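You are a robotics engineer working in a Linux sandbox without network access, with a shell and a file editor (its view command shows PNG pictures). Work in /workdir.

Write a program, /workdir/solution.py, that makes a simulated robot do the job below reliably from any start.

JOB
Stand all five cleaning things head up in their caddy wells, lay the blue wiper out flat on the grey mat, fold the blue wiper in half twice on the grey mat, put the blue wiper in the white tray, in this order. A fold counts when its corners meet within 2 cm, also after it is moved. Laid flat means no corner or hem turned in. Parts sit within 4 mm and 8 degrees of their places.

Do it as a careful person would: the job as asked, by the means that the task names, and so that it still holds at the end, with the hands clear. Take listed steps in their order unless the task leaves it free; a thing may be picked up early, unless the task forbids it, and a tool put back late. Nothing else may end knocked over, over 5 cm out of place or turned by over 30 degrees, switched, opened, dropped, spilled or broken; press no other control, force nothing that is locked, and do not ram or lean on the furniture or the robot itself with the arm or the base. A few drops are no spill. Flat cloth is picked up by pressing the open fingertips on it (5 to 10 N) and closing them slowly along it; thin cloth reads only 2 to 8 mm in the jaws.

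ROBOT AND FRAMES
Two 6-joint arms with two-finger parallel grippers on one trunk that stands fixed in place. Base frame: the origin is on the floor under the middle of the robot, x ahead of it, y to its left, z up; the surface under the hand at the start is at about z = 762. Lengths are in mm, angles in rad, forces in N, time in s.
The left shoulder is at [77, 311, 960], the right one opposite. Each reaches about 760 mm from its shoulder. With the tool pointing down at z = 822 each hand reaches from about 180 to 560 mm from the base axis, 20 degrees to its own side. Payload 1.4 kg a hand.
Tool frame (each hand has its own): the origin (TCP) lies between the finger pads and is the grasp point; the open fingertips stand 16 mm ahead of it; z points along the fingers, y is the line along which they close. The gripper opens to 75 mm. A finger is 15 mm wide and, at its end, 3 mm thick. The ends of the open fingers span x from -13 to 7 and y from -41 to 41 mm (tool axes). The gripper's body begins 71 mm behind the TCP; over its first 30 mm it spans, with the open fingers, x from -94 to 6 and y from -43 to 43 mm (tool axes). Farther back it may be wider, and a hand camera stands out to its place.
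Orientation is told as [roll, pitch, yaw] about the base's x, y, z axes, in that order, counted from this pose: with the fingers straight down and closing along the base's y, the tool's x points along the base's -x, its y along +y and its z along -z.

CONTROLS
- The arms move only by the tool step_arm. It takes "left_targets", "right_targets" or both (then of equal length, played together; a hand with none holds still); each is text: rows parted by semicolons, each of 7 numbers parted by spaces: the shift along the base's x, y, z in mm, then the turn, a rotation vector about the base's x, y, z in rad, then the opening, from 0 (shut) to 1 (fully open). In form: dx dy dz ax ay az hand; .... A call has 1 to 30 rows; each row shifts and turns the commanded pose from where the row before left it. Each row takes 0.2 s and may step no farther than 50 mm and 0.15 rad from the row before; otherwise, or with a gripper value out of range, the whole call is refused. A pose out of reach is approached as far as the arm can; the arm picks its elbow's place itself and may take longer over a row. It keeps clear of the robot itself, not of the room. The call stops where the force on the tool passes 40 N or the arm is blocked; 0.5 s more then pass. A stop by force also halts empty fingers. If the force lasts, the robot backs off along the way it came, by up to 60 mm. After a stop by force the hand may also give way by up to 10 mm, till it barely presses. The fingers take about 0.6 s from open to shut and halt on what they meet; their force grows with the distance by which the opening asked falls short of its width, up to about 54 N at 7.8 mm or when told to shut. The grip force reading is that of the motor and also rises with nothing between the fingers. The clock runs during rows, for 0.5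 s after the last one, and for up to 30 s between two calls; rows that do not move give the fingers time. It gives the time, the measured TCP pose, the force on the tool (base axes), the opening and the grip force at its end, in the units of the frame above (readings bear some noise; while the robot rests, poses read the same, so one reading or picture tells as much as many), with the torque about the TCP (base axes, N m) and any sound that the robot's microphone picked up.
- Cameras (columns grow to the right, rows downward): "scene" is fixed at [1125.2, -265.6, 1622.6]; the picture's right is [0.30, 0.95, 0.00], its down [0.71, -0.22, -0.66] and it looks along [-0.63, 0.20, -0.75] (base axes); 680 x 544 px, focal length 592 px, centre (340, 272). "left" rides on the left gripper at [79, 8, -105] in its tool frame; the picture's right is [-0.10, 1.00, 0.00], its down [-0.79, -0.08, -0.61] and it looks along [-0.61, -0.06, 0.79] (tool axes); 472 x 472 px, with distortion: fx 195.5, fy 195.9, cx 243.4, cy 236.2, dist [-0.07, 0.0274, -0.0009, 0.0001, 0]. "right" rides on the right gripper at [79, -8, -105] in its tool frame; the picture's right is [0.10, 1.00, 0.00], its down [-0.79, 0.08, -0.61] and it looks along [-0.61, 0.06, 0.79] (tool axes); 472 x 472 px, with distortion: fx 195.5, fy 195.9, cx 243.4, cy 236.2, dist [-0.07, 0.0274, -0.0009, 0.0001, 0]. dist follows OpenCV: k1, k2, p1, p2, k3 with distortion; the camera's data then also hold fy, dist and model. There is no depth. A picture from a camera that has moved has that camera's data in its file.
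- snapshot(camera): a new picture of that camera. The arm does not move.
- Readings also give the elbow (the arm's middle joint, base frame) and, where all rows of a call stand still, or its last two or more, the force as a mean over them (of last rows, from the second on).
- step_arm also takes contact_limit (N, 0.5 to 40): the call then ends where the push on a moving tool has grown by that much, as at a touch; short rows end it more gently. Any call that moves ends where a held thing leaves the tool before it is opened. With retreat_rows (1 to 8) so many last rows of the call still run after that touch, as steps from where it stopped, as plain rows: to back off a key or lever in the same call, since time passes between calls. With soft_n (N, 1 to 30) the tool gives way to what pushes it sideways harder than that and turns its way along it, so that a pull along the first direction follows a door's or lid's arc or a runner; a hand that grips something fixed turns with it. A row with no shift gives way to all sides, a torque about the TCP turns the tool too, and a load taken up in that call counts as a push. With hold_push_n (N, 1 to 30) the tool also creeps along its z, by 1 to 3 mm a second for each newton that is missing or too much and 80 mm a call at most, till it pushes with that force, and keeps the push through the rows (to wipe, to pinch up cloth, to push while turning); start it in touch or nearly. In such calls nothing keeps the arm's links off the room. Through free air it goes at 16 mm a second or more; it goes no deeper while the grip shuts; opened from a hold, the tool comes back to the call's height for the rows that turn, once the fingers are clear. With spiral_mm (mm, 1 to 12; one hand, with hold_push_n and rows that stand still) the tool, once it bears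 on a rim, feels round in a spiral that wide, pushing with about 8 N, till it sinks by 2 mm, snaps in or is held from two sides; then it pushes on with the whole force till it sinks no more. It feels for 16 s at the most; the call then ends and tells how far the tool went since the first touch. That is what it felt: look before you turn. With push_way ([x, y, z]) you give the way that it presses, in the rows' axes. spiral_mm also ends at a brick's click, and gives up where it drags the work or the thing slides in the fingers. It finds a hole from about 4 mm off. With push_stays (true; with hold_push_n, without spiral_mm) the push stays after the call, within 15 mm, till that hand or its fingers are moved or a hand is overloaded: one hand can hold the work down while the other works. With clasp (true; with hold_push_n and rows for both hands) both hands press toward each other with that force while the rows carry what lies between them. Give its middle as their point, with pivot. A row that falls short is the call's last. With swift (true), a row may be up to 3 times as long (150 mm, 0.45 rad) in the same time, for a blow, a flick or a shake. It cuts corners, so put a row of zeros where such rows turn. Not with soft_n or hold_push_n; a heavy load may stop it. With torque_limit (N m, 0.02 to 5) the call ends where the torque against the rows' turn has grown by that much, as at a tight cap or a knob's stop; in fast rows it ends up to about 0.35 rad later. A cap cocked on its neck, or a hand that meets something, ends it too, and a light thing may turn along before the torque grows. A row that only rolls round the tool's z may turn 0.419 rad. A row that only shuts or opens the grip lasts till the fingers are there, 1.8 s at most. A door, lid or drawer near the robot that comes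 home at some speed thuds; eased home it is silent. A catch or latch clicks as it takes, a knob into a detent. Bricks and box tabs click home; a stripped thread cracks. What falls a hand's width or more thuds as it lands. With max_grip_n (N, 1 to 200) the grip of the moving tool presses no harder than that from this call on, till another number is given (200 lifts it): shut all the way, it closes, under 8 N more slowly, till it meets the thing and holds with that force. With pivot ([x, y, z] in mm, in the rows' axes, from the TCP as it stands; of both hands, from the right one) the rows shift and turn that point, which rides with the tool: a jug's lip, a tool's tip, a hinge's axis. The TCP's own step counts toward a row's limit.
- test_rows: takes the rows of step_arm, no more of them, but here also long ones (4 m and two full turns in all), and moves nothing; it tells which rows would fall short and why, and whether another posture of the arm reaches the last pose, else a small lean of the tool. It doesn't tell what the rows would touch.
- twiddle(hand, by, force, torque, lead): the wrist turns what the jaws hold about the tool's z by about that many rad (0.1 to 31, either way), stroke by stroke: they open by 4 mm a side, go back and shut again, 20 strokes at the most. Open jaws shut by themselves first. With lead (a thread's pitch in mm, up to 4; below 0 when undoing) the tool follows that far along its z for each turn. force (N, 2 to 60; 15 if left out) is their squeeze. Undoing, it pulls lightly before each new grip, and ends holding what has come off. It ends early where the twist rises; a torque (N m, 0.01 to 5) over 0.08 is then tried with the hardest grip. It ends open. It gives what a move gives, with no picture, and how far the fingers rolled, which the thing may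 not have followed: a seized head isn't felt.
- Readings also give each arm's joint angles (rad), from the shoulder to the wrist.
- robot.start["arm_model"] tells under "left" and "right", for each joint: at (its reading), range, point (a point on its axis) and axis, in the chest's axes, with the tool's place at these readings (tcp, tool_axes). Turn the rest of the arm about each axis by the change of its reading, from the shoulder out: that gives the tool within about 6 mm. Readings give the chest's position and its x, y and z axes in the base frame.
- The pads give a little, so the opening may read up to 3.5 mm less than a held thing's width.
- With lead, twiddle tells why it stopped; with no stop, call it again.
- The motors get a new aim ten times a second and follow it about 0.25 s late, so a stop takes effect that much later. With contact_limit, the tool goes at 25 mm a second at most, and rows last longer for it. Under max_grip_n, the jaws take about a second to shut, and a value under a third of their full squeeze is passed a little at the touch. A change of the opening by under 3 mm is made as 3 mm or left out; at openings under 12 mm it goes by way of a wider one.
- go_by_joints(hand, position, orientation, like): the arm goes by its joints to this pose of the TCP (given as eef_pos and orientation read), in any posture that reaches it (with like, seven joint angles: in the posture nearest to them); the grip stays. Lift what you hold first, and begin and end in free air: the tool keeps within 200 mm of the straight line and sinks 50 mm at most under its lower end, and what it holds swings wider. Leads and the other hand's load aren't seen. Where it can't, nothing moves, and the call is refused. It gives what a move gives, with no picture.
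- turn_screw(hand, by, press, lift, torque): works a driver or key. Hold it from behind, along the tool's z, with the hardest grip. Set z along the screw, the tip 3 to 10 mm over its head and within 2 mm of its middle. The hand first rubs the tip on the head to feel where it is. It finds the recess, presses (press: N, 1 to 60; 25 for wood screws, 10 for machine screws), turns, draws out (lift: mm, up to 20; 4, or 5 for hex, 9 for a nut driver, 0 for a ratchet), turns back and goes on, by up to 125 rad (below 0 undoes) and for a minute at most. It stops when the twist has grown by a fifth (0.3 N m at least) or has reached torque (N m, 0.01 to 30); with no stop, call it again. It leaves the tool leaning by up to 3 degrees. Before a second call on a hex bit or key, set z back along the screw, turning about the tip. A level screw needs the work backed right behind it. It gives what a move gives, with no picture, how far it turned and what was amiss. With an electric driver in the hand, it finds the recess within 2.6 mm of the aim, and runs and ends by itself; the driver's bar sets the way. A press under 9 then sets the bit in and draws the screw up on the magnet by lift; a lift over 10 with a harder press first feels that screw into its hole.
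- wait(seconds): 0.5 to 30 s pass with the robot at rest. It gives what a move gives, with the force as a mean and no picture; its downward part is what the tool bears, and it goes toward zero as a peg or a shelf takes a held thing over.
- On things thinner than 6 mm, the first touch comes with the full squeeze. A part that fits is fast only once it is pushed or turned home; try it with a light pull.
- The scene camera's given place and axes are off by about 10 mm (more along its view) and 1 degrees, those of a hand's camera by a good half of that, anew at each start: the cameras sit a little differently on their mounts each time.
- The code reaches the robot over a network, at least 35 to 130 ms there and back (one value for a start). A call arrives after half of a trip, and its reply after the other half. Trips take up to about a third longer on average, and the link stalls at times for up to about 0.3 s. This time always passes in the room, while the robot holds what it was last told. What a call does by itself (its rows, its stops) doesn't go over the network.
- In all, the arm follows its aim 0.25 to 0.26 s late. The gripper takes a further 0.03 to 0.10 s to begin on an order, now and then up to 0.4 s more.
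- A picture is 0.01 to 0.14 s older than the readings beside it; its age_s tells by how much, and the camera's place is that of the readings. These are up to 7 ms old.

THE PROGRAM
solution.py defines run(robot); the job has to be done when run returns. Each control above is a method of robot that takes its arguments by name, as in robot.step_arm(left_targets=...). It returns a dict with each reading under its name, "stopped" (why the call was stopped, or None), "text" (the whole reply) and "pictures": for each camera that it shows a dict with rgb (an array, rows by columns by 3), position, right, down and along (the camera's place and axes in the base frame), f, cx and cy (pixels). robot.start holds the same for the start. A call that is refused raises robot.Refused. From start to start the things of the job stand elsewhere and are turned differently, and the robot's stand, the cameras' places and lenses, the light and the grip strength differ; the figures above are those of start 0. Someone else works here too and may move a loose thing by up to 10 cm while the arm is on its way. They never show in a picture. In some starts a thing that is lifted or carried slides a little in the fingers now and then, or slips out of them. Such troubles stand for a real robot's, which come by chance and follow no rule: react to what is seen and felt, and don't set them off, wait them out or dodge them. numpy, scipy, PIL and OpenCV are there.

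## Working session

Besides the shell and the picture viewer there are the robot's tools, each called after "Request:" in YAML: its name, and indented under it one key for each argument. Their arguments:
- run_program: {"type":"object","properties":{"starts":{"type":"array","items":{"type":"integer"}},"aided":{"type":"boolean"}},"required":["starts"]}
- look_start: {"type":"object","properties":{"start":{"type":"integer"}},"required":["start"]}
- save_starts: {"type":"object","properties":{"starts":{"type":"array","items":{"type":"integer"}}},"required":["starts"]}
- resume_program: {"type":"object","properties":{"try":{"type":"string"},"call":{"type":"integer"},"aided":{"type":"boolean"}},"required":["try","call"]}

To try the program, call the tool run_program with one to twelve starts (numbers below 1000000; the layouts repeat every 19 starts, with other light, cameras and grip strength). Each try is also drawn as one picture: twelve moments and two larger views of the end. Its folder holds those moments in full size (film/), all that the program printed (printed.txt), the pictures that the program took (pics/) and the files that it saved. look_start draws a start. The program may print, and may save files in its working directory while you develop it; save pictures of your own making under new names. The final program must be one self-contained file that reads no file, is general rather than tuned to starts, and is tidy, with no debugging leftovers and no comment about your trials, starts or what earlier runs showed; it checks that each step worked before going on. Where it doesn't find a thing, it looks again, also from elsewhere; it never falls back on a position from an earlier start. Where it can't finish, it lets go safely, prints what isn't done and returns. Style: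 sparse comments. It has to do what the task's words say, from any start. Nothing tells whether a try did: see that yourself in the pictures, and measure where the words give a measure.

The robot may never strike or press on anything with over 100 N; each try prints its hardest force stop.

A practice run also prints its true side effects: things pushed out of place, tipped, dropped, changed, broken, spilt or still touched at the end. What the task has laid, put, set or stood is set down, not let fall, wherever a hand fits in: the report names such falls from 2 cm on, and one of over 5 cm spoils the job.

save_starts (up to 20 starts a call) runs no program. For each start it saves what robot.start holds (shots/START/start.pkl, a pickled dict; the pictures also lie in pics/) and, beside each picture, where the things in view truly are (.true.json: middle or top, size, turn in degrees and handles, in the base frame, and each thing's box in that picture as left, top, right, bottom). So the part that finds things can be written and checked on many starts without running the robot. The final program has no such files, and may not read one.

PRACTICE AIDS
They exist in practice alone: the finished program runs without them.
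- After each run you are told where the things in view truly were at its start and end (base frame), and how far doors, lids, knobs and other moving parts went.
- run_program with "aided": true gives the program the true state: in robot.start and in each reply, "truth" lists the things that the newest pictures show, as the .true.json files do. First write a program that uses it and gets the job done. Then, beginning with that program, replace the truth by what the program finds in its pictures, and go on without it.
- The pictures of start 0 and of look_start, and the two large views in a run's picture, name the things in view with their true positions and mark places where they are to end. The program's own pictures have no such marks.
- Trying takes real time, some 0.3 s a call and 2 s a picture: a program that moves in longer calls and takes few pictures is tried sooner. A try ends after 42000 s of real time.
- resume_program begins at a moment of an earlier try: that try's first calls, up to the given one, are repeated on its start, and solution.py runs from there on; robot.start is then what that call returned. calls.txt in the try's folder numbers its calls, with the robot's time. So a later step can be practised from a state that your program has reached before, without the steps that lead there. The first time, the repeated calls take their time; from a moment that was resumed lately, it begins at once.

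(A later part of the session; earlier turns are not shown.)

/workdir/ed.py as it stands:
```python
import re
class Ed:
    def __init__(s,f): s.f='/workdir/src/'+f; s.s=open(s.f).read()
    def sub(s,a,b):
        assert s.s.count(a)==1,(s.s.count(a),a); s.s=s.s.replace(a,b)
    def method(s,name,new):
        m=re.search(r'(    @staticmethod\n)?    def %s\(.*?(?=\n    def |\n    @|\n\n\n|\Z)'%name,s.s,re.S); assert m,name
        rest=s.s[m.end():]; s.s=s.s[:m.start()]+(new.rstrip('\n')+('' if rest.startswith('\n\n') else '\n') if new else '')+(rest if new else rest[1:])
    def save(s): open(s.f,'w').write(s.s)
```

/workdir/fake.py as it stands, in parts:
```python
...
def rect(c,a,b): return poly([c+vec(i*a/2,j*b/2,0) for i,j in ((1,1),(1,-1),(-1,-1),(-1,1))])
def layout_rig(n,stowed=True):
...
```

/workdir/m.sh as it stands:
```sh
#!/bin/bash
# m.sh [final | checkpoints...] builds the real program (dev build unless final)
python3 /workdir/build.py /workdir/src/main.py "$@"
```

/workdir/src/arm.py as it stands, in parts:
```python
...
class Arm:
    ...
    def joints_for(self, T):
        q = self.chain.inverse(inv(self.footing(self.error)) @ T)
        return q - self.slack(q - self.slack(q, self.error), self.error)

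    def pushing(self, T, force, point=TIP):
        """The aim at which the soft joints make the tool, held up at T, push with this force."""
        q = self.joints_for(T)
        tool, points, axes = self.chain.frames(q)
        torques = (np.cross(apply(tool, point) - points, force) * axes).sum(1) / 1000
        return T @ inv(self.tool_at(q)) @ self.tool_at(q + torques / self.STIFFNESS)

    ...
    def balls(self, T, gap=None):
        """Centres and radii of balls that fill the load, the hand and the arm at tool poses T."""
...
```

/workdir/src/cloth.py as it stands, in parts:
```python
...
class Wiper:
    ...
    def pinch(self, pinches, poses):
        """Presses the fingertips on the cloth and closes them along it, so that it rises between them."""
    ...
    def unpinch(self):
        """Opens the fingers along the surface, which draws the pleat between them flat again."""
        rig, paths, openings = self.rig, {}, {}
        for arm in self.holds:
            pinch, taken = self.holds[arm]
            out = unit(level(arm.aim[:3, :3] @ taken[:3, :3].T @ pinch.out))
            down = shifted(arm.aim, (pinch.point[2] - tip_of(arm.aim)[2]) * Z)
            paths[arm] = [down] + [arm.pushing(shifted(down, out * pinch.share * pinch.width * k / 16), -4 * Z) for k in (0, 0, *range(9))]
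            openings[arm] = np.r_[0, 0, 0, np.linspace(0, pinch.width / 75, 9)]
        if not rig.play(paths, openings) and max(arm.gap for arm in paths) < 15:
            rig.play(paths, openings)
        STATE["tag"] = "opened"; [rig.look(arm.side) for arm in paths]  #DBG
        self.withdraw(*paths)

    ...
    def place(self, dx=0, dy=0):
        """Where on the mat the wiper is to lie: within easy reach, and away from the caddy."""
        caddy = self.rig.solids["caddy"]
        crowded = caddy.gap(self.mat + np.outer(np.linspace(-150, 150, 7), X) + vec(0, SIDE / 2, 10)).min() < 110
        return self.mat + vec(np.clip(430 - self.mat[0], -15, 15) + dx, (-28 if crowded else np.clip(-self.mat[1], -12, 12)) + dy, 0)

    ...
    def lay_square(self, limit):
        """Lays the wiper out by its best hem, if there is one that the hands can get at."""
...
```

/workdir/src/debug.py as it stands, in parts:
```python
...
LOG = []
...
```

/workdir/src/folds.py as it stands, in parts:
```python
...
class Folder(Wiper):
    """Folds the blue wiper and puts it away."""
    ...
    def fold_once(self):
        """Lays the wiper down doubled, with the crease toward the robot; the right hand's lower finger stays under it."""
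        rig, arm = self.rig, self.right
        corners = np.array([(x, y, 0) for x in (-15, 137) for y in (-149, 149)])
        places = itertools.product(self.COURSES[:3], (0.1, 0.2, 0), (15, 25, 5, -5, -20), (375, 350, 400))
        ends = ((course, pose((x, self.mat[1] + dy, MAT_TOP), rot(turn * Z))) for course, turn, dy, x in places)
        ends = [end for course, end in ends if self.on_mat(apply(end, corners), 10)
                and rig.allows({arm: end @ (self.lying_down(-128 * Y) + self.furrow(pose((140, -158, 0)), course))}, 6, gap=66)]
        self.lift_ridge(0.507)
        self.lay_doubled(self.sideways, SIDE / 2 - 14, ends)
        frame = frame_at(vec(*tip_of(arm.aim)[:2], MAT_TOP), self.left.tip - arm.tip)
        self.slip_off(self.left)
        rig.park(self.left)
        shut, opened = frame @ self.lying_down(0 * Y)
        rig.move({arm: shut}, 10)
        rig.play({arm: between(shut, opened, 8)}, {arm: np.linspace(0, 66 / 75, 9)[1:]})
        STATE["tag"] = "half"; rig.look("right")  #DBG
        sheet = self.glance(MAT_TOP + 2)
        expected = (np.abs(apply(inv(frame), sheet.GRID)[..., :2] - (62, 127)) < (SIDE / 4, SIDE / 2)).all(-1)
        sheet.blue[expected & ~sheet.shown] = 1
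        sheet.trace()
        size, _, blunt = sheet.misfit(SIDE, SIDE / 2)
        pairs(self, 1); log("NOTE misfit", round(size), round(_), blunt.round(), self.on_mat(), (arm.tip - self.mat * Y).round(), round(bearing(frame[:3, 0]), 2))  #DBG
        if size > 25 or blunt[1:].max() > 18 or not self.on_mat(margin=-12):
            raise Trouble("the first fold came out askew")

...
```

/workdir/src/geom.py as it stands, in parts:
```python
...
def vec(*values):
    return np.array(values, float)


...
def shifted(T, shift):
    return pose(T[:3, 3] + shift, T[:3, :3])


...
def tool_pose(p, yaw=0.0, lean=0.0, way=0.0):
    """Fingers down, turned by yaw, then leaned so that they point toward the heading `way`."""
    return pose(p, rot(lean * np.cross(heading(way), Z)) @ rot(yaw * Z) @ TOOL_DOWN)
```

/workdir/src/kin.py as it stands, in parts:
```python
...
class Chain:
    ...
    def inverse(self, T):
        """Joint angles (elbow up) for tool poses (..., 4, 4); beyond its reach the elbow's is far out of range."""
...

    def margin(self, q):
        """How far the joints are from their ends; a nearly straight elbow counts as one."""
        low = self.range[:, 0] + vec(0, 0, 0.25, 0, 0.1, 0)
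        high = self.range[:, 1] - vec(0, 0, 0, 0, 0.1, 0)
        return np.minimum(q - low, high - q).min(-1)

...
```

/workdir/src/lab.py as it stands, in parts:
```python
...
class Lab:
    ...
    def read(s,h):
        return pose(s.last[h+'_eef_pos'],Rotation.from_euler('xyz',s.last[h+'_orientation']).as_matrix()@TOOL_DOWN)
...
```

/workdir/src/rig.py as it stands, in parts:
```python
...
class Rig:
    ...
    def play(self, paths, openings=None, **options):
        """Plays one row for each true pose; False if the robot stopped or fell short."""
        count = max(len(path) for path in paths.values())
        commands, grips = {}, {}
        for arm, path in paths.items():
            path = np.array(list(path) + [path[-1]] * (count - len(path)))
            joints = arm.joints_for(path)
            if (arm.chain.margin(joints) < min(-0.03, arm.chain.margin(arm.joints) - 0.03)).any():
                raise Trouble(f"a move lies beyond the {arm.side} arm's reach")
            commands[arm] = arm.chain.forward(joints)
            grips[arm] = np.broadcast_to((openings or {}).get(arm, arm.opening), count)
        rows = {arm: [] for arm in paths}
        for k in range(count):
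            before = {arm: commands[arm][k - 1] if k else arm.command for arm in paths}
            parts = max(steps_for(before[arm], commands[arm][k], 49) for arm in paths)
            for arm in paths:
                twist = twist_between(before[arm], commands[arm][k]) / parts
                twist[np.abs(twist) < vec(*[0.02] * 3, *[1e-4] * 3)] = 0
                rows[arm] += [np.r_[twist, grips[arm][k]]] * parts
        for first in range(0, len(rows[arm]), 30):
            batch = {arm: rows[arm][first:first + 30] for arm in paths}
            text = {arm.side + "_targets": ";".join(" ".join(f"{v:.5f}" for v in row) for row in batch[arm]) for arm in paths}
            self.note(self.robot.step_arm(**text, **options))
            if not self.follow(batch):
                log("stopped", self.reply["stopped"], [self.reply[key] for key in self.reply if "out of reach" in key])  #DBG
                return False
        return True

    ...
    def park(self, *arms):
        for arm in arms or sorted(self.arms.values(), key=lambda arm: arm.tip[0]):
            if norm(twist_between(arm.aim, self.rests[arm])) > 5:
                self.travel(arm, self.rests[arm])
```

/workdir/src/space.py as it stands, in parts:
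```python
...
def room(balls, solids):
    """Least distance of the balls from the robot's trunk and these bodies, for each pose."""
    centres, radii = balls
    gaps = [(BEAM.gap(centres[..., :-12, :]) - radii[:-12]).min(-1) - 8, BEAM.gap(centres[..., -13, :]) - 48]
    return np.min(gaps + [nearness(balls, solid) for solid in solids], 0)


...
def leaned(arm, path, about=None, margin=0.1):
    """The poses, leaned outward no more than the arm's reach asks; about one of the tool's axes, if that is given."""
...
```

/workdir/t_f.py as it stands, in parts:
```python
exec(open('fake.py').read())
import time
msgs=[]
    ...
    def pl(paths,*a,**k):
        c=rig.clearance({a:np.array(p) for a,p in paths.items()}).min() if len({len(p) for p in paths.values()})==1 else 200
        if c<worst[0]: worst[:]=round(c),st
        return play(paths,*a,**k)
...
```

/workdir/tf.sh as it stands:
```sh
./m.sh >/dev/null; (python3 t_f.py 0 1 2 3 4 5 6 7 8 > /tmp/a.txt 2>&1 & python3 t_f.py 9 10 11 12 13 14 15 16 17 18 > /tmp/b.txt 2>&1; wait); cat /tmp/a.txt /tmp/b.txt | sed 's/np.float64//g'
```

```bash
cd /workdir && sed -i 's/course))}, 6, gap=66)\]/course))}, 4, gap=66)]/' src/folds.py && python3 - <<'EOF'
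s=open('/workdir/t_f.py').read()
s=s.replace("if c<worst[0]: worst[:]=round(c),st","if c<worst[0]: worst[:]=round(c),[f.name for f in traceback.extract_stack()[-4:-1]],min((round(room(a.balls(np.array(p)),[b]).min()),k) for a,p in paths.items() for k,b in rig.solids.items())[1]").replace("import time","import time,traceback")
open('/workdir/t_f.py','w').write(s)
EOF
for r in 183 133 177 178; do echo == $r; RUN=$r ./tf.sh > /tmp/c$r.txt; grep -v " ok " /tmp/c$r.txt | cut -c1-230; grep " ok " /tmp/c$r.txt | grep -E "^7|scoop 0.(46|53)|\((-?[0-9]|1[0-4]), '|\[-([3-9]|[1-9][0-9]), |back 1[4-7]" | cut -c1-230; done; for r in 183 177; do (RUN=$r python3 t_h.py 0 1 2 3 4 5 6 7 8 > /tmp/a.txt 2>&1 & RUN=$r python3 t_h.py 9 10 11 12 13 14 15 16 17 18 > /tmp/b.txt 2>&1; wait); cat /tmp/a.txt /tmp/b.txt | sed -E "s/'[a-z]+ wiper hangs folded', //g" | cut -c1-200; done
```

```text
== 183
2 ok [405. -50.] [(0.2, (366.0), (17.0)), ['course 1.15 back 0 x -66 22']] ['OTE scoop 0.39 1.0', '.78] 4 -39 1.0 1.1'] [-7, ['plough', 'slide', 'move'], 'tray'] (32, 'l', 'down')
7 ok [405. 100.] [(0.1, (350.0), (21.0)), ['course 1.15 back 90 x -63 2']] ['OTE scoop 0.39 1.0', '18] -8 -38 1.0 1.0'] [1, ['plough', 'clamp', 'grip'], 'tray'] (19, 'r', 'hang')
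== 133
2 ok [405. -50.] [(0.2, (366.0), (17.0)), ['course 1.15 back 0 x -64 23']] ['TE scoop 0.39 1.15', '8] 4 -39 1.15 1.15'] [-7, ['plough', 'slide', 'move'], 'tray'] (28, 'l', 'down')
7 ok [405. 100.] [(0.2, (390.0), (17.0)), ['course 1.15 back 90 x -64 2']] ['OTE scoop 0.39 1.0', '8] -8 -38 1.0 1.05'] [0, ['fold_again', 'plough', 'clamp'], 'tray'] (52, 'l', 'down')
== 177
0 ok [455. -50.] [(0.2, (366.0), (14.0)), ['course 1.15 back 0 x -66 22']] ['TE scoop 0.39 0.85', '.] 1 -38 0.85 0.95'] [-4, ['fold_again', 'plough', 'clamp'], 'tray'] (28, 'l', 'down')
2 ok [405. -50.] [(0.2, (366.0), (13.0)), ['course 1.15 back 0 x -66 22']] ['OTE scoop 0.39 1.0', '.78] 4 -39 1.0 1.1'] [-11, ['plough', 'slide', 'move'], 'tray'] (28, 'l', 'down')
7 ok [405. 100.] [(0.2, (390.0), (16.0)), ['course 1.15 back 130 x -64 ']] ['TE scoop 0.39 1.45', '8] -8 -38 1.45 1.0'] [-2, ['fold_again', 'plough', 'clamp'], 'tray'] (53, 'l', 'down')
17 ok [405. -50.] [(0.1, (350.0), (17.0)), ['course 1.15 back 0 x -65 23']] ['TE scoop 0.39 0.85', '] -5 -39 0.85 0.85'] [-3, ['fold_again', 'plough', 'clamp'], 'tray'] (43, 'l', 'down')
== 178
2 ok [405. -50.] [(0.2, (366.0), (16.0)), ['course 1.15 back 0 x -64 23']] ['OTE scoop 0.39 1.0', '.78] 4 -39 1.0 1.1'] [-9, ['plough', 'slide', 'move'], 'tray'] (22, 'l', 'down')
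7 ok [405. 100.] [(0.2, (390.0), (16.0)), ['course 1.15 back 100 x -64 ']] ['OTE scoop 0.39 1.0', '18] -8 -38 1.0 1.0'] [-2, ['fold_again', 'plough', 'clamp'], 'tray'] (47, 'l', 'down')
0 (150, [12]) (200, [12]) (240, [12]) (320, 'ok', []) ('left', 'left', [12]) True True (40, 'r', 'pressed')
1 (150, [12]) (200, [12]) (240, [12]) (320, 'ok', []) ('left', 'left', [12]) a move lies beyond the left arm's reach True (42, 'l', 'pressed')
2 (150, [12]) (200, [12]) (240, [12]) (320, 'ok', []) ('left', 'left', [12]) True True (25, 'l', 'pressed')
3 (150, [12]) (200, [12]) (240, [12]) (320, 'ok', []) ('left', 'left', [12]) True True (22, 'r', 'pressed')
4 (150, [12]) (200, [12]) (240, [12]) (320, 'ok', []) ('left', 'left', [12]) True True (86, 'r', 'hover')
5 (150, [12]) (200, [12]) (240, [12]) (320, 'ok', []) ('left', 'left', [12]) True True (87, 'r', 'hover')
6 (150, [12]) (200, [12]) (240, [12]) (320, 'ok', []) ('left', 'left', [12]) True True (24, 'r', 'hover')
7 (150, [12]) (200, [12]) (240, [12]) (320, 'ok', []) ('left', 'left', [12]) True True (27, 'r', 'down')
8 (150, [12]) (200, [12]) (240, [12]) (320, 'ok', []) ('left', 'left', [12]) True True (39, 'r', 'pressed')
9 (150, [12]) (200, [12]) (240, [12]) (320, 'ok', []) ('left', 'left', [12]) True True (37, 'r', 'pressed')
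10 (150, [12]) (200, [12]) (240, [12]) (320, 'ok', []) ('left', 'left', [12]) True True (40, 'r', 'pressed')
11 (150, [12]) (200, [12]) (240, [12]) (320, 'ok', []) ('left', 'left', [12]) True True (23, 'r', 'pressed')
12 (150, [12]) (200, [12]) (240, [12]) (320, 'ok', []) ('left', 'left', [12]) True True (28, 'l', 'pressed')
13 (150, [12]) (200, [12]) (240, [12]) (320, 'ok', []) ('left', 'left', [12]) True True (87, 'r', 'hover')
14 (150, [12]) (200, [12]) (240, [12]) (320, 'ok', []) ('left', 'left', [12]) True True (22, 'r', 'pressed')
15 (150, [12]) (200, [12]) (240, [12]) (320, 'ok', []) ('left', 'left', [12]) True True (39, 'r', 'hover')
16 (150, [12]) (200, [12]) (240, [12]) (320, 'ok', []) ('left', 'left', [12]) True True (77, 'r', 'down')
17 (150, [12]) (200, [12]) (240, [12]) (320, 'ok', []) ('left', 'left', [12]) True True (24, 'r', 'hover')
18 (150, [12]) (200, [12]) (240, [12]) (320, 'ok', []) ('left', 'left', [12]) True True (42, 'l', 'pressed')
0 (150, [12]) (200, [12]) (240, [12]) (320, 'ok', []) ('left', 'left', [12]) True True (33, 'l', 'down')
1 (150, [12]) (200, [12]) (240, [12]) (320, 'ok', []) ('left', 'left', [12]) a move lies beyond the left arm's reach True (23, 'l', 'pressed')
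2 (150, [12]) (200, [12]) (240, [12]) (320, 'ok', []) ('left', 'left', [12]) True True (16, 'l', 'down')
3 (150, [12]) (200, [12]) (240, [12]) (320, 'ok', []) ('left', 'left', [12]) True True (19, 'l', 'down')
4 (150, [12]) (200, [12]) (240, [12]) (320, 'ok', []) ('left', 'left', [12]) True True (76, 'l', 'pressed')
5 (150, [12]) (200, [12]) (240, [12]) (320, 'ok', []) ('left', 'left', [12]) True True (79, 'l', 'down')
6 (150, [12]) (200, [12]) (240, [12]) (320, 'ok', []) ('left', 'left', [12]) True True (17, 'l', 'down')
7 (150, [12]) (200, [12]) (240, [12]) (320, 'ok', []) ('left', 'left', [12]) True True (21, 'l', 'down')
8 (150, [12]) (200, [12]) (240, [12]) (320, 'ok', []) ('left', 'left', [12]) True True (30, 'l', 'pressed')
9 (150, [12]) (200, [12]) (240, [12]) (320, 'ok', []) ('left', 'left', [12]) a move lies beyond the right arm's reach True (32, 'l', 'pressed')
10 (150, [12]) (200, [12]) (240, [12]) (320, 'ok', []) ('left', 'left', [12]) True True (33, 'l', 'down')
11 (150, [12]) (200, [12]) (240, [12]) (320, 'ok', []) ('left', 'left', [12]) True True (18, 'l', 'down')
12 (150, [12]) (200, [12]) (240, [12]) (320, 'ok', []) ('left', 'left', [12]) True True (19, 'l', 'down')
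13 (150, [12]) (200, [12]) (240, [12]) (320, 'ok', []) ('left', 'left', [12]) True True (79, 'l', 'down')
14 (150, [12]) (200, [12]) (240, [12]) (320, 'ok', []) ('left', 'left', [12]) True True (19, 'l', 'down')
15 (150, [12]) (200, [12]) (240, [12]) (320, 'ok', []) ('left', 'left', [12]) True True (30, 'l', 'pressed')
16 (150, [12]) (200, [12]) (240, [12]) (320, 'ok', []) ('left', 'left', [12]) True True (72, 'l', 'pressed')
17 (150, [12]) (200, [12]) (240, [12]) (320, 'ok', []) ('left', 'left', [12]) True True (17, 'l', 'down')
18 (150, [12]) (200, [12]) (240, [12]) (320, 'ok', []) ('left', 'left', [12]) a move lies beyond the left arm's reach True (23, 'l', 'pressed')
```

```bash
cd /workdir && cat > e1.py <<'EOF'
from ed import Ed
e=Ed('cloth.py')
e.sub('''            paths[arm] = [down] + [arm.pushing(shifted(down, out * pinch.share * pinch.width * k / 16), -4 * Z) for k in (0, 0, *range(9))]
''','''            pushes = [arm.pushing(shifted(down, out * pinch.share * pinch.width * k / 16), -4 * Z) for k in (0, 0, *range(9))]
            paths[arm] = leaned(arm, [down, *pushes], Y, 0)
''')
e.save()
EOF
PYTHONPATH=. python3 e1.py; RUN=177 python3 t_h.py 1 9 18 | cut -c150-260; sed -i 's/^CAP, CYCLE = .*/CAP, CYCLE = 1500, 0/' src/debug.py; ./m.sh; cp -r src old/src_142; df -h . | tail -1; du -sh runs
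```

```text
[12]) a move lies beyond the left arm's reach True (23, 'l', 'pressed')
[12]) a move lies beyond the right arm's reach True (32, 'l', 'pressed')
 [12]) a move lies beyond the left arm's reach True (23, 'l', 'pressed')
/dev/vda        252G  7.0G   75G   9% /
4.8G	runs
```

```bash
cd /workdir && cat > t_33.py <<'EOF'
exec(open('fake.py').read())
import traceback
def log(*a): pass
LOG.append({})
def trace(*a): pass
for n in (1,9):
    rig=layout_rig(n); w=Folder(rig); rig.park(); w.sheet=rect(w.place(),294,294); w.way=-1; rig.robot.taut=215
    play=rig.play
    def pl(paths,*a,**k):
        try: return play(paths,*a,**k)
        except Trouble:
            for a,p in paths.items(): q=a.joints_for(np.array(p)); print(a.side,a.chain.margin(q),q[a.chain.margin(q).argmin()],a.chain.margin(a.joints))
            raise
    rig.play=pl
    try: w.lay_square(9)
    except Trouble as t: print([ (f.name,f.line[:50]) for f in traceback.extract_tb(t.__traceback__)][2:5])
EOF
RUN=177 python3 t_33.py
```

```text
right [0.36 0.35 0.34 0.33 0.31 0.29 0.27] [0.16 1.24 0.55 1.17 1.59 0.11] 0.36770752978762467
left [ 0.18  0.17  0.16  0.13  0.1   0.03 -0.08] [0.66 1.41 0.21 0.99 1.93 0.52] 0.18211594374304507
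[('take', ''), ('pinch', ''), ('move', '')]
right [ 0.14  0.13  0.12  0.1   0.06 -0.06 -0.1 ] [0.57 1.42 0.19 1.08 1.82 0.46] 0.1385230260109802
left [0.63 0.62 0.61 0.6  0.58 0.57 0.55] [0.25 1.09 0.84 0.94 1.69 0.17] 0.6330056610169228
[('take', ''), ('pinch', ''), ('move', '')]
```

```bash
cd /workdir && cat > e1.py <<'EOF'
from ed import Ed
e=Ed('kin.py')
e.sub("def margin(self, q):","def margin(self, q, straight=0.25):")
e.sub("vec(0, 0, 0.25, 0, 0.1, 0)","vec(0, 0, straight, 0, 0.1, 0)")
e.save()
e=Ed('rig.py')
e.sub("(arm.chain.margin(joints) < min(-0.03, arm.chain.margin(arm.joints) - 0.03))","(arm.chain.margin(joints, 0) < min(0, arm.chain.margin(arm.joints, 0)) - 0.03)")
e.save()
EOF
PYTHONPATH=. python3 e1.py; RUN=177 python3 t_33.py; python3 - <<'EOF'
exec(open('/workdir/fake.py').read())
r=layout_rig(0); print(r.right.chain.range.T); c=r.right.chain
for x in range(560,620,8): print(x,c.inverse(tool_pose((x,-311,800)))[2],end='; ')
EOF
./m.sh; cp src/* old/src_142/
```

```text
[[-2.58 -1.54  0.03 -1.54  0.03 -2.06]
 [ 3.02  2.06  3.05  1.54  3.11  2.06]]
560 -0.30992349147163334; 568 -0.6270699136522326; 576 -0.7601466813363924; 584 -0.7601466813363924; 592 -0.7601466813363924; 600 -0.7601466813363924; 608 -0.7601466813363924; 616 -0.7601466813363924; 
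```

Request:
run_program:
  starts: [188,189,190,191,192,193,194,195,196,197,198,199]
  aided: true

```text
start 188: the program ran to its end; ended at 689 s after 392 calls; force stops 0; side effects: none; picture: runs/142_start188/film.png
truly, at the start (base frame, mm): cleaning caddy middle [456.0, 339.0, 778.0], turned 88.0 degrees; alcohol dispenser middle [394.0, 190.0, 806.0], turned -91.0 degrees; swab tube middle [284.0, 405.0, 803.0], turned 19.0 degrees; flux pen middle [245.0, 265.0, 777.0], turned 1.0 degrees; board brush middle [286.0, 276.0, 776.0], turned 0.0 degrees; cleaning gel bottle middle [368.0, 381.0, 804.0], turned -36.0 degrees; blue wiper middle [293.0, -407.0, 778.0], its own corners [[226.0, -347.0, 761.0], [225.0, -482.0, 761.0], [288.0, -470.0, 781.0], [393.0, -310.0, 761.0]], 30% lying open; grey mat top [405.0, -50.0, 762.0], turned -90.0 degrees; wiper tray top [588.0, -368.0, 764.0], turned -82.0 degrees; white tray middle [588.0, -368.0, 772.0], turned -82.0 degrees
truly, at the end (base frame, mm): cleaning caddy middle [456.0, 339.0, 778.0], turned 88.0 degrees; alcohol dispenser middle [453.0, 264.0, 812.0], turned 132.0 degrees; swab tube middle [454.0, 315.0, 809.0], turned 106.0 degrees; flux pen middle [456.0, 352.0, 826.0], turned 24.0 degrees; board brush middle [458.0, 388.0, 830.0], turned 88.0 degrees; cleaning gel bottle middle [460.0, 425.0, 810.0], turned 51.0 degrees; blue wiper middle [582.0, -356.0, 766.0], its own corners [[642.0, -280.0, 765.0], [646.0, -278.0, 766.0], [648.0, -280.0, 766.0], [646.0, -286.0, 767.0]], 27% lying open; grey mat top [405.0, -50.0, 762.0], turned -90.0 degrees; wiper tray top [588.0, -368.0, 764.0], turned -82.0 degrees; white tray middle [588.0, -368.0, 772.0], turned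 -82.0 degrees
The job is done.

start 189: the program ran to its end; ended at 1136 s after 653 calls; force stops 0; side effects: none; picture: runs/142_start189/film.png
truly, at the start (base frame, mm): cleaning caddy middle [602.0, 142.0, 778.0], turned 5.0 degrees; alcohol dispenser middle [447.0, 157.0, 806.0], turned -103.0 degrees; swab tube middle [250.0, 204.0, 803.0], turned 105.0 degrees; flux pen middle [294.0, 232.0, 777.0], turned 0.0 degrees; board brush middle [336.0, 226.0, 776.0], turned 0.0 degrees; cleaning gel bottle middle [555.0, 218.0, 804.0], turned -17.0 degrees; blue wiper middle [324.0, -412.0, 777.0], its own corners [[278.0, -359.0, 761.0], [263.0, -479.0, 793.0], [315.0, -481.0, 766.0], [412.0, -351.0, 761.0]], 29% lying open; grey mat top [455.0, -100.0, 762.0], turned -90.0 degrees; wiper tray top [618.0, -421.0, 764.0], turned -95.0 degrees; white tray middle [618.0, -421.0, 772.0], turned -95.0 degrees
truly, at the end (base frame, mm): cleaning caddy middle [601.0, 142.0, 778.0], turned 5.0 degrees; alcohol dispenser middle [524.0, 135.0, 812.0], turned -143.0 degrees; swab tube middle [577.0, 140.0, 809.0], turned -146.0 degrees; flux pen middle [615.0, 143.0, 826.0], turned 52.0 degrees; board brush middle [649.0, 146.0, 830.0], turned 6.0 degrees; cleaning gel bottle middle [687.0, 151.0, 810.0], turned -87.0 degrees; blue wiper middle [612.0, -406.0, 769.0], its own corners [[687.0, -344.0, 767.0], [681.0, -348.0, 776.0], [688.0, -341.0, 765.0], [689.0, -344.0, 765.0]], 25% lying open; grey mat top [455.0, -100.0, 762.0], turned -90.0 degrees; wiper tray top [618.0, -421.0, 764.0], turned -95.0 degrees; white tray middle [618.0, -421.0, 772.0], turned -95.0 degrees
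The job is done.

start 190: the program ran to its end; ended at 1524 s after 847 calls; force stops 0; side effects: none; picture: runs/142_start190/film.png
truly, at the start (base frame, mm): cleaning caddy middle [390.0, 441.0, 778.0], turned -166.0 degrees; alcohol dispenser middle [415.0, 206.0, 806.0], turned 11.0 degrees; swab tube middle [405.0, 326.0, 803.0], turned 45.0 degrees; flux pen middle [266.0, 281.0, 767.0], turned 1.0 degrees; board brush middle [335.0, 279.0, 776.0], turned 3.0 degrees; cleaning gel bottle middle [536.0, 252.0, 804.0], turned 68.0 degrees; blue wiper middle [356.0, -339.0, 783.0], its own corners [[290.0, -286.0, 769.0], [348.0, -405.0, 761.0], [368.0, -409.0, 761.0], [383.0, -223.0, 763.0]], 27% lying open; grey mat top [455.0, -50.0, 762.0], turned -90.0 degrees; wiper tray top [600.0, -375.0, 764.0], turned -90.0 degrees; white tray middle [600.0, -375.0, 772.0], turned -90.0 degrees
truly, at the end (base frame, mm): cleaning caddy middle [389.0, 441.0, 778.0], turned -166.0 degrees; alcohol dispenser middle [462.0, 458.0, 812.0], turned 55.0 degrees; swab tube middle [412.0, 447.0, 809.0], turned 179.0 degrees; flux pen middle [375.0, 437.0, 826.0], turned 70.0 degrees; board brush middle [343.0, 429.0, 830.0], turned -166.0 degrees; cleaning gel bottle middle [305.0, 421.0, 810.0], turned 38.0 degrees; blue wiper middle [321.0, -61.0, 768.0], its own corners [[345.0, -233.0, 763.0], [386.0, -51.0, 763.0], [318.0, 135.0, 773.0], [415.0, -133.0, 773.0]], 42% lying open; grey mat top [455.0, -50.0, 762.0], turned -90.0 degrees; wiper tray top [600.0, -375.0, 764.0], turned -90.0 degrees; white tray middle [600.0, -375.0, 772.0], turned -90.0 degrees
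Not done: laying the blue wiper out flat; the first fold; the second fold; putting the blue wiper in the tray.

start 191: the program ran to its end; ended at 791 s after 469 calls; force stops 0; side effects: none; picture: runs/142_start191/film.png
truly, at the start (base frame, mm): cleaning caddy middle [528.0, 207.0, 779.0], turned 106.0 degrees; alcohol dispenser middle [410.0, 149.0, 806.0], turned -85.0 degrees; swab tube middle [412.0, 239.0, 803.0], turned -127.0 degrees; flux pen middle [236.0, 288.0, 767.0], turned 164.0 degrees; board brush middle [334.0, 226.0, 776.0], turned 0.0 degrees; cleaning gel bottle middle [347.0, 129.0, 804.0], turned -113.0 degrees; blue wiper middle [314.0, -442.0, 784.0], its own corners [[269.0, -380.0, 762.0], [291.0, -492.0, 772.0], [319.0, -508.0, 761.0], [362.0, -343.0, 761.0]], 23% lying open; grey mat top [455.0, -100.0, 762.0], turned -90.0 degrees; wiper tray top [635.0, -425.0, 764.0], turned -83.0 degrees; white tray middle [635.0, -425.0, 772.0], turned -83.0 degrees
truly, at the end (base frame, mm): cleaning caddy middle [528.0, 207.0, 779.0], turned 106.0 degrees; alcohol dispenser middle [547.0, 135.0, 814.0], turned -128.0 degrees; swab tube middle [534.0, 185.0, 810.0], turned -127.0 degrees; flux pen middle [524.0, 221.0, 827.0], turned -98.0 degrees; board brush middle [515.0, 253.0, 831.0], turned 105.0 degrees; cleaning gel bottle middle [506.0, 290.0, 810.0], turned -158.0 degrees; blue wiper middle [635.0, -423.0, 766.0], its own corners [[717.0, -368.0, 765.0], [719.0, -368.0, 766.0], [717.0, -367.0, 767.0], [712.0, -372.0, 768.0]], 27% lying open; grey mat top [455.0, -100.0, 762.0], turned -90.0 degrees; wiper tray top [635.0, -425.0, 764.0], turned -83.0 degrees; white tray middle [635.0, -425.0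, 772.0], turned -83.0 degrees
The job is done.

start 192: the program ran to its end; ended at 1633 s after 895 calls; force stops 0; side effects: none; picture: runs/142_start192/film.png
truly, at the start (base frame, mm): cleaning caddy middle [511.0, 219.0, 779.0], turned 111.0 degrees; alcohol dispenser middle [398.0, 198.0, 806.0], turned 71.0 degrees; swab tube middle [390.0, 267.0, 803.0], turned -8.0 degrees; flux pen middle [243.0, 273.0, 777.0], turned -3.0 degrees; board brush middle [286.0, 275.0, 776.0], turned 0.0 degrees; cleaning gel bottle middle [275.0, 395.0, 804.0], turned 141.0 degrees; blue wiper middle [301.0, -392.0, 778.0], its own corners [[234.0, -342.0, 761.0], [266.0, -470.0, 788.0], [317.0, -462.0, 772.0], [351.0, -276.0, 761.0]], 30% lying open; grey mat top [405.0, -50.0, 762.0], turned -90.0 degrees; wiper tray top [571.0, -380.0, 764.0], turned -95.0 degrees; white tray middle [571.0, -380.0, 772.0], turned -95.0 degrees; white plastic bag middle [631.0, 560.0, 788.0]
truly, at the end (base frame, mm): cleaning caddy middle [510.0, 219.0, 779.0], turned 111.0 degrees; alcohol dispenser middle [537.0, 149.0, 814.0], turned 3.0 degrees; swab tube middle [518.0, 198.0, 810.0], turned -92.0 degrees; flux pen middle [505.0, 232.0, 827.0], turned 78.0 degrees; board brush middle [491.0, 265.0, 831.0], turned 111.0 degrees; cleaning gel bottle middle [477.0, 300.0, 810.0], turned 13.0 degrees; blue wiper middle [567.0, -381.0, 771.0], its own corners [[628.0, -318.0, 777.0], [624.0, -312.0, 766.0], [628.0, -313.0, 765.0], [613.0, -285.0, 769.0]], 24% lying open; grey mat top [405.0, -50.0, 762.0], turned -90.0 degrees; wiper tray top [571.0, -380.0, 764.0], turned -95.0 degrees; white tray middle [571.0, -380.0, 772.0], turned -95.0 degrees
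Not done: laying the blue wiper out flat; the first fold; the second fold; putting the blue wiper in the tray.

start 193: the program ran to its end; ended at 645 s after 372 calls; force stops 0; side effects: none; picture: runs/142_start193/film.png
truly, at the start (base frame, mm): cleaning caddy middle [514.0, 508.0, 778.0], turned 103.0 degrees; alcohol dispenser middle [524.0, 282.0, 806.0], turned -141.0 degrees; swab tube middle [413.0, 513.0, 803.0], turned -1.0 degrees; flux pen middle [347.0, 408.0, 767.0], turned 15.0 degrees; board brush middle [293.0, 379.0, 776.0], turned 3.0 degrees; cleaning gel bottle middle [409.0, 344.0, 804.0], turned 85.0 degrees; blue wiper middle [289.0, -260.0, 779.0], its own corners [[230.0, -208.0, 761.0], [260.0, -343.0, 761.0], [331.0, -325.0, 774.0], [337.0, -153.0, 761.0]], 27% lying open; grey mat top [405.0, 50.0, 762.0], turned -90.0 degrees; wiper tray top [628.0, -277.0, 764.0], turned -88.0 degrees
truly, at the end (base frame, mm): cleaning caddy middle [513.0, 508.0, 778.0], turned 104.0 degrees; alcohol dispenser middle [530.0, 433.0, 812.0], turned 38.0 degrees; swab tube middle [518.0, 485.0, 809.0], turned -16.0 degrees; flux pen middle [509.0, 522.0, 826.0], turned 100.0 degrees; board brush middle [502.0, 554.0, 830.0], turned 104.0 degrees; cleaning gel bottle middle [493.0, 591.0, 810.0], turned 83.0 degrees; blue wiper middle [628.0, -274.0, 767.0], its own corners [[697.0, -207.0, 765.0], [697.0, -208.0, 766.0], [701.0, -205.0, 766.0], [698.0, -205.0, 769.0]], 26% lying open; grey mat top [405.0, 50.0, 762.0], turned -90.0 degrees; wiper tray top [628.0, -277.0, 764.0], turned -88.0 degrees; white tray middle [628.0, -277.0, 772.0], turned -88.0 degrees
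The job is done.

start 194: the program ran to its end; ended at 763 s after 426 calls; force stops 0; side effects: none; picture: runs/142_start194/film.png
truly, at the start (base frame, mm): cleaning caddy middle [582.0, 373.0, 778.0], turned -88.0 degrees; alcohol dispenser middle [486.0, 301.0, 806.0], turned -71.0 degrees; swab tube middle [470.0, 513.0, 803.0], turned -132.0 degrees; flux pen middle [312.0, 366.0, 767.0], turned -5.0 degrees; board brush middle [386.0, 376.0, 776.0], turned 0.0 degrees; cleaning gel bottle middle [720.0, 378.0, 804.0], turned -149.0 degrees; blue wiper middle [402.0, -250.0, 780.0], its own corners [[353.0, -205.0, 762.0], [352.0, -314.0, 782.0], [437.0, -320.0, 772.0], [475.0, -178.0, 761.0]], 25% lying open; grey mat top [505.0, 50.0, 762.0], turned -90.0 degrees; wiper tray top [668.0, -266.0, 764.0], turned -86.0 degrees
truly, at the end (base frame, mm): cleaning caddy middle [578.0, 373.0, 778.0], turned -87.0 degrees; alcohol dispenser middle [573.0, 448.0, 812.0], turned -26.0 degrees; swab tube middle [577.0, 398.0, 809.0], turned -159.0 degrees; flux pen middle [578.0, 360.0, 826.0], turned 75.0 degrees; board brush middle [581.0, 326.0, 830.0], turned 93.0 degrees; cleaning gel bottle middle [584.0, 288.0, 810.0], turned 107.0 degrees; blue wiper middle [668.0, -258.0, 767.0], its own corners [[734.0, -190.0, 765.0], [736.0, -188.0, 766.0], [742.0, -188.0, 766.0], [740.0, -192.0, 768.0]], 26% lying open; grey mat top [505.0, 50.0, 762.0], turned -90.0 degrees; wiper tray top [668.0, -266.0, 764.0], turned -86.0 degrees; white tray middle [668.0, -266.0, 772.0], turned -86.0 degrees
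The job is done.

start 195: the program ran to its end; ended at 753 s after 424 calls; force stops 0; side effects: none; picture: runs/142_start195/film.png
truly, at the start (base frame, mm): cleaning caddy middle [617.0, 363.0, 778.0], turned 118.0 degrees; alcohol dispenser middle [532.0, 200.0, 808.0], turned 84.0 degrees; swab tube middle [348.0, 455.0, 803.0], turned -98.0 degrees; flux pen middle [433.0, 408.0, 767.0], turned 12.0 degrees; board brush middle [386.0, 326.0, 776.0], turned 0.0 degrees; cleaning gel bottle middle [488.0, 325.0, 804.0], turned 19.0 degrees; blue wiper middle [406.0, -305.0, 781.0], its own corners [[349.0, -243.0, 763.0], [373.0, -376.0, 776.0], [420.0, -378.0, 782.0], [451.0, -212.0, 761.0]], 26% lying open; grey mat top [505.0, 0.0, 762.0], turned -90.0 degrees; wiper tray top [650.0, -325.0, 764.0], turned -90.0 degrees
truly, at the end (base frame, mm): cleaning caddy middle [611.0, 360.0, 778.0], turned 115.0 degrees; alcohol dispenser middle [643.0, 292.0, 812.0], turned 126.0 degrees; swab tube middle [622.0, 338.0, 809.0], turned -89.0 degrees; flux pen middle [606.0, 373.0, 826.0], turned -40.0 degrees; board brush middle [592.0, 404.0, 830.0], turned 115.0 degrees; cleaning gel bottle middle [575.0, 438.0, 810.0], turned 74.0 degrees; blue wiper middle [656.0, -318.0, 767.0], its own corners [[721.0, -248.0, 767.0], [719.0, -247.0, 767.0], [723.0, -245.0, 765.0], [723.0, -245.0, 766.0]], 26% lying open; grey mat top [505.0, 0.0, 762.0], turned -90.0 degrees; wiper tray top [650.0, -325.0, 764.0], turned -90.0 degrees; white tray middle [650.0, -325.0, 772.0], turned -90.0 degrees
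The job is done.

start 196: the program ran to its end; ended at 1671 s after 908 calls; force stops 0; side effects: none; picture: runs/142_start196/film.png
truly, at the start (base frame, mm): cleaning caddy middle [584.0, 328.0, 778.0], turned 80.0 degrees; alcohol dispenser middle [381.0, 247.0, 806.0], turned -101.0 degrees; swab tube middle [445.0, 327.0, 803.0], turned 67.0 degrees; flux pen middle [197.0, 372.0, 768.0], turned -179.0 degrees; board brush middle [283.0, 325.0, 776.0], turned -1.0 degrees; cleaning gel bottle middle [290.0, 440.0, 804.0], turned 176.0 degrees; blue wiper middle [300.0, -296.0, 782.0], its own corners [[245.0, -243.0, 761.0], [271.0, -364.0, 768.0], [300.0, -360.0, 782.0], [360.0, -226.0, 760.0]], 27% lying open; grey mat top [405.0, 0.0, 762.0], turned -90.0 degrees; wiper tray top [564.0, -329.0, 764.0], turned -85.0 degrees
truly, at the end (base frame, mm): cleaning caddy middle [582.0, 328.0, 778.0], turned 81.0 degrees; alcohol dispenser middle [569.0, 254.0, 812.0], turned -50.0 degrees; swab tube middle [578.0, 305.0, 809.0], turned 49.0 degrees; flux pen middle [584.0, 342.0, 826.0], turned 10.0 degrees; board brush middle [589.0, 375.0, 830.0], turned 81.0 degrees; cleaning gel bottle middle [596.0, 414.0, 810.0], turned -163.0 degrees; blue wiper middle [564.0, -322.0, 767.0], its own corners [[629.0, -254.0, 765.0], [621.0, -253.0, 784.0], [631.0, -244.0, 771.0], [632.0, -252.0, 770.0]], 26% lying open; grey mat top [405.0, 0.0, 762.0], turned -90.0 degrees; wiper tray top [564.0, -329.0, 764.0], turned -85.0 degrees; white tray middle [564.0, -329.0, 772.0], turned -85.0 degrees
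The job is done.

start 197: the program ran to its end; ended at 602 s after 347 calls; force stops 0; side effects: none; picture: runs/142_start197/film.png
truly, at the start (base frame, mm): cleaning caddy middle [527.0, 471.0, 778.0], turned -147.0 degrees; alcohol dispenser middle [405.0, 338.0, 806.0], turned -57.0 degrees; swab tube middle [371.0, 465.0, 803.0], turned -90.0 degrees; flux pen middle [244.0, 432.0, 777.0], turned 0.0 degrees; board brush middle [288.0, 425.0, 776.0], turned -3.0 degrees; cleaning gel bottle middle [229.0, 342.0, 804.0], turned -93.0 degrees; blue wiper middle [313.0, -239.0, 779.0], its own corners [[264.0, -199.0, 761.0], [279.0, -318.0, 770.0], [318.0, -296.0, 789.0], [380.0, -165.0, 761.0]], 27% lying open; grey mat top [405.0, 100.0, 762.0], turned -90.0 degrees; wiper tray top [618.0, -209.0, 764.0], turned -77.0 degrees; white tray middle [618.0, -209.0, 772.0], turned -77.0 degrees
truly, at the end (base frame, mm): cleaning caddy middle [527.0, 471.0, 778.0], turned -147.0 degrees; alcohol dispenser middle [590.0, 511.0, 812.0], turned -10.0 degrees; swab tube middle [547.0, 484.0, 809.0], turned -57.0 degrees; flux pen middle [515.0, 464.0, 826.0], turned 1.0 degrees; board brush middle [487.0, 444.0, 830.0], turned 34.0 degrees; cleaning gel bottle middle [455.0, 424.0, 810.0], turned -60.0 degrees; blue wiper middle [609.0, -208.0, 767.0], its own corners [[669.0, -132.0, 765.0], [672.0, -131.0, 766.0], [670.0, -129.0, 766.0], [668.0, -131.0, 768.0]], 26% lying open; grey mat top [405.0, 100.0, 762.0], turned -90.0 degrees; wiper tray top [618.0, -209.0, 764.0], turned -77.0 degrees; white tray middle [618.0, -209.0, 772.0], turned -77.0 degrees
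The job is done.

start 198: the program ran to its end; ended at 941 s after 508 calls; force stops 0; side effects: none; picture: runs/142_start198/film.png
truly, at the start (base frame, mm): cleaning caddy middle [611.0, 398.0, 778.0], turned -58.0 degrees; alcohol dispenser middle [416.0, 303.0, 806.0], turned -81.0 degrees; swab tube middle [416.0, 563.0, 803.0], turned -174.0 degrees; flux pen middle [265.0, 374.0, 767.0], turned 3.0 degrees; board brush middle [339.0, 380.0, 776.0], turned 4.0 degrees; cleaning gel bottle middle [344.0, 492.0, 804.0], turned 33.0 degrees; blue wiper middle [346.0, -326.0, 778.0], its own corners [[289.0, -260.0, 761.0], [323.0, -385.0, 763.0], [345.0, -393.0, 788.0], [391.0, -211.0, 761.0]], 28% lying open; grey mat top [455.0, 50.0, 762.0], turned -90.0 degrees; wiper tray top [631.0, -288.0, 764.0], turned -89.0 degrees
truly, at the end (base frame, mm): cleaning caddy middle [611.0, 398.0, 778.0], turned -58.0 degrees; alcohol dispenser middle [569.0, 462.0, 812.0], turned -19.0 degrees; swab tube middle [599.0, 418.0, 809.0], turned -158.0 degrees; flux pen middle [619.0, 386.0, 826.0], turned 73.0 degrees; board brush middle [637.0, 358.0, 830.0], turned 122.0 degrees; cleaning gel bottle middle [657.0, 326.0, 810.0], turned 49.0 degrees; blue wiper middle [632.0, -281.0, 767.0], its own corners [[704.0, -213.0, 769.0], [702.0, -212.0, 765.0], [702.0, -211.0, 766.0], [703.0, -211.0, 767.0]], 26% lying open; grey mat top [455.0, 50.0, 762.0], turned -90.0 degrees; wiper tray top [631.0, -288.0, 764.0], turned -89.0 degrees; white tray middle [631.0, -288.0, 772.0], turned -89.0 degrees
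The job is done.

start 199: the program ran to its end; ended at 609 s after 349 calls; force stops 0; side effects: none; picture: runs/142_start199/film.png
truly, at the start (base frame, mm): cleaning caddy middle [579.0, 476.0, 778.0], turned 77.0 degrees; alcohol dispenser middle [437.0, 350.0, 806.0], turned -117.0 degrees; swab tube middle [455.0, 484.0, 803.0], turned -92.0 degrees; flux pen middle [294.0, 432.0, 777.0], turned 0.0 degrees; board brush middle [336.0, 426.0, 776.0], turned 0.0 degrees; cleaning gel bottle middle [435.0, 537.0, 804.0], turned -179.0 degrees; blue wiper middle [342.0, -263.0, 778.0], its own corners [[303.0, -215.0, 766.0], [286.0, -331.0, 761.0], [356.0, -329.0, 803.0], [406.0, -142.0, 761.0]], 32% lying open; grey mat top [455.0, 100.0, 762.0], turned -90.0 degrees; wiper tray top [611.0, -238.0, 764.0], turned -89.0 degrees
truly, at the end (base frame, mm): cleaning caddy middle [578.0, 476.0, 778.0], turned 78.0 degrees; alcohol dispenser middle [561.0, 401.0, 812.0], turned -71.0 degrees; swab tube middle [573.0, 453.0, 809.0], turned -16.0 degrees; flux pen middle [581.0, 489.0, 826.0], turned 90.0 degrees; board brush middle [588.0, 523.0, 830.0], turned 78.0 degrees; cleaning gel bottle middle [596.0, 560.0, 810.0], turned -88.0 degrees; blue wiper middle [610.0, -232.0, 767.0], its own corners [[684.0, -168.0, 765.0], [684.0, -168.0, 766.0], [687.0, -165.0, 767.0], [682.0, -167.0, 768.0]], 26% lying open; grey mat top [455.0, 100.0, 762.0], turned -90.0 degrees; wiper tray top [611.0, -239.0, 764.0], turned -89.0 degrees; white tray middle [611.0, -239.0, 772.0], turned -89.0 degrees
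The job is done.
```

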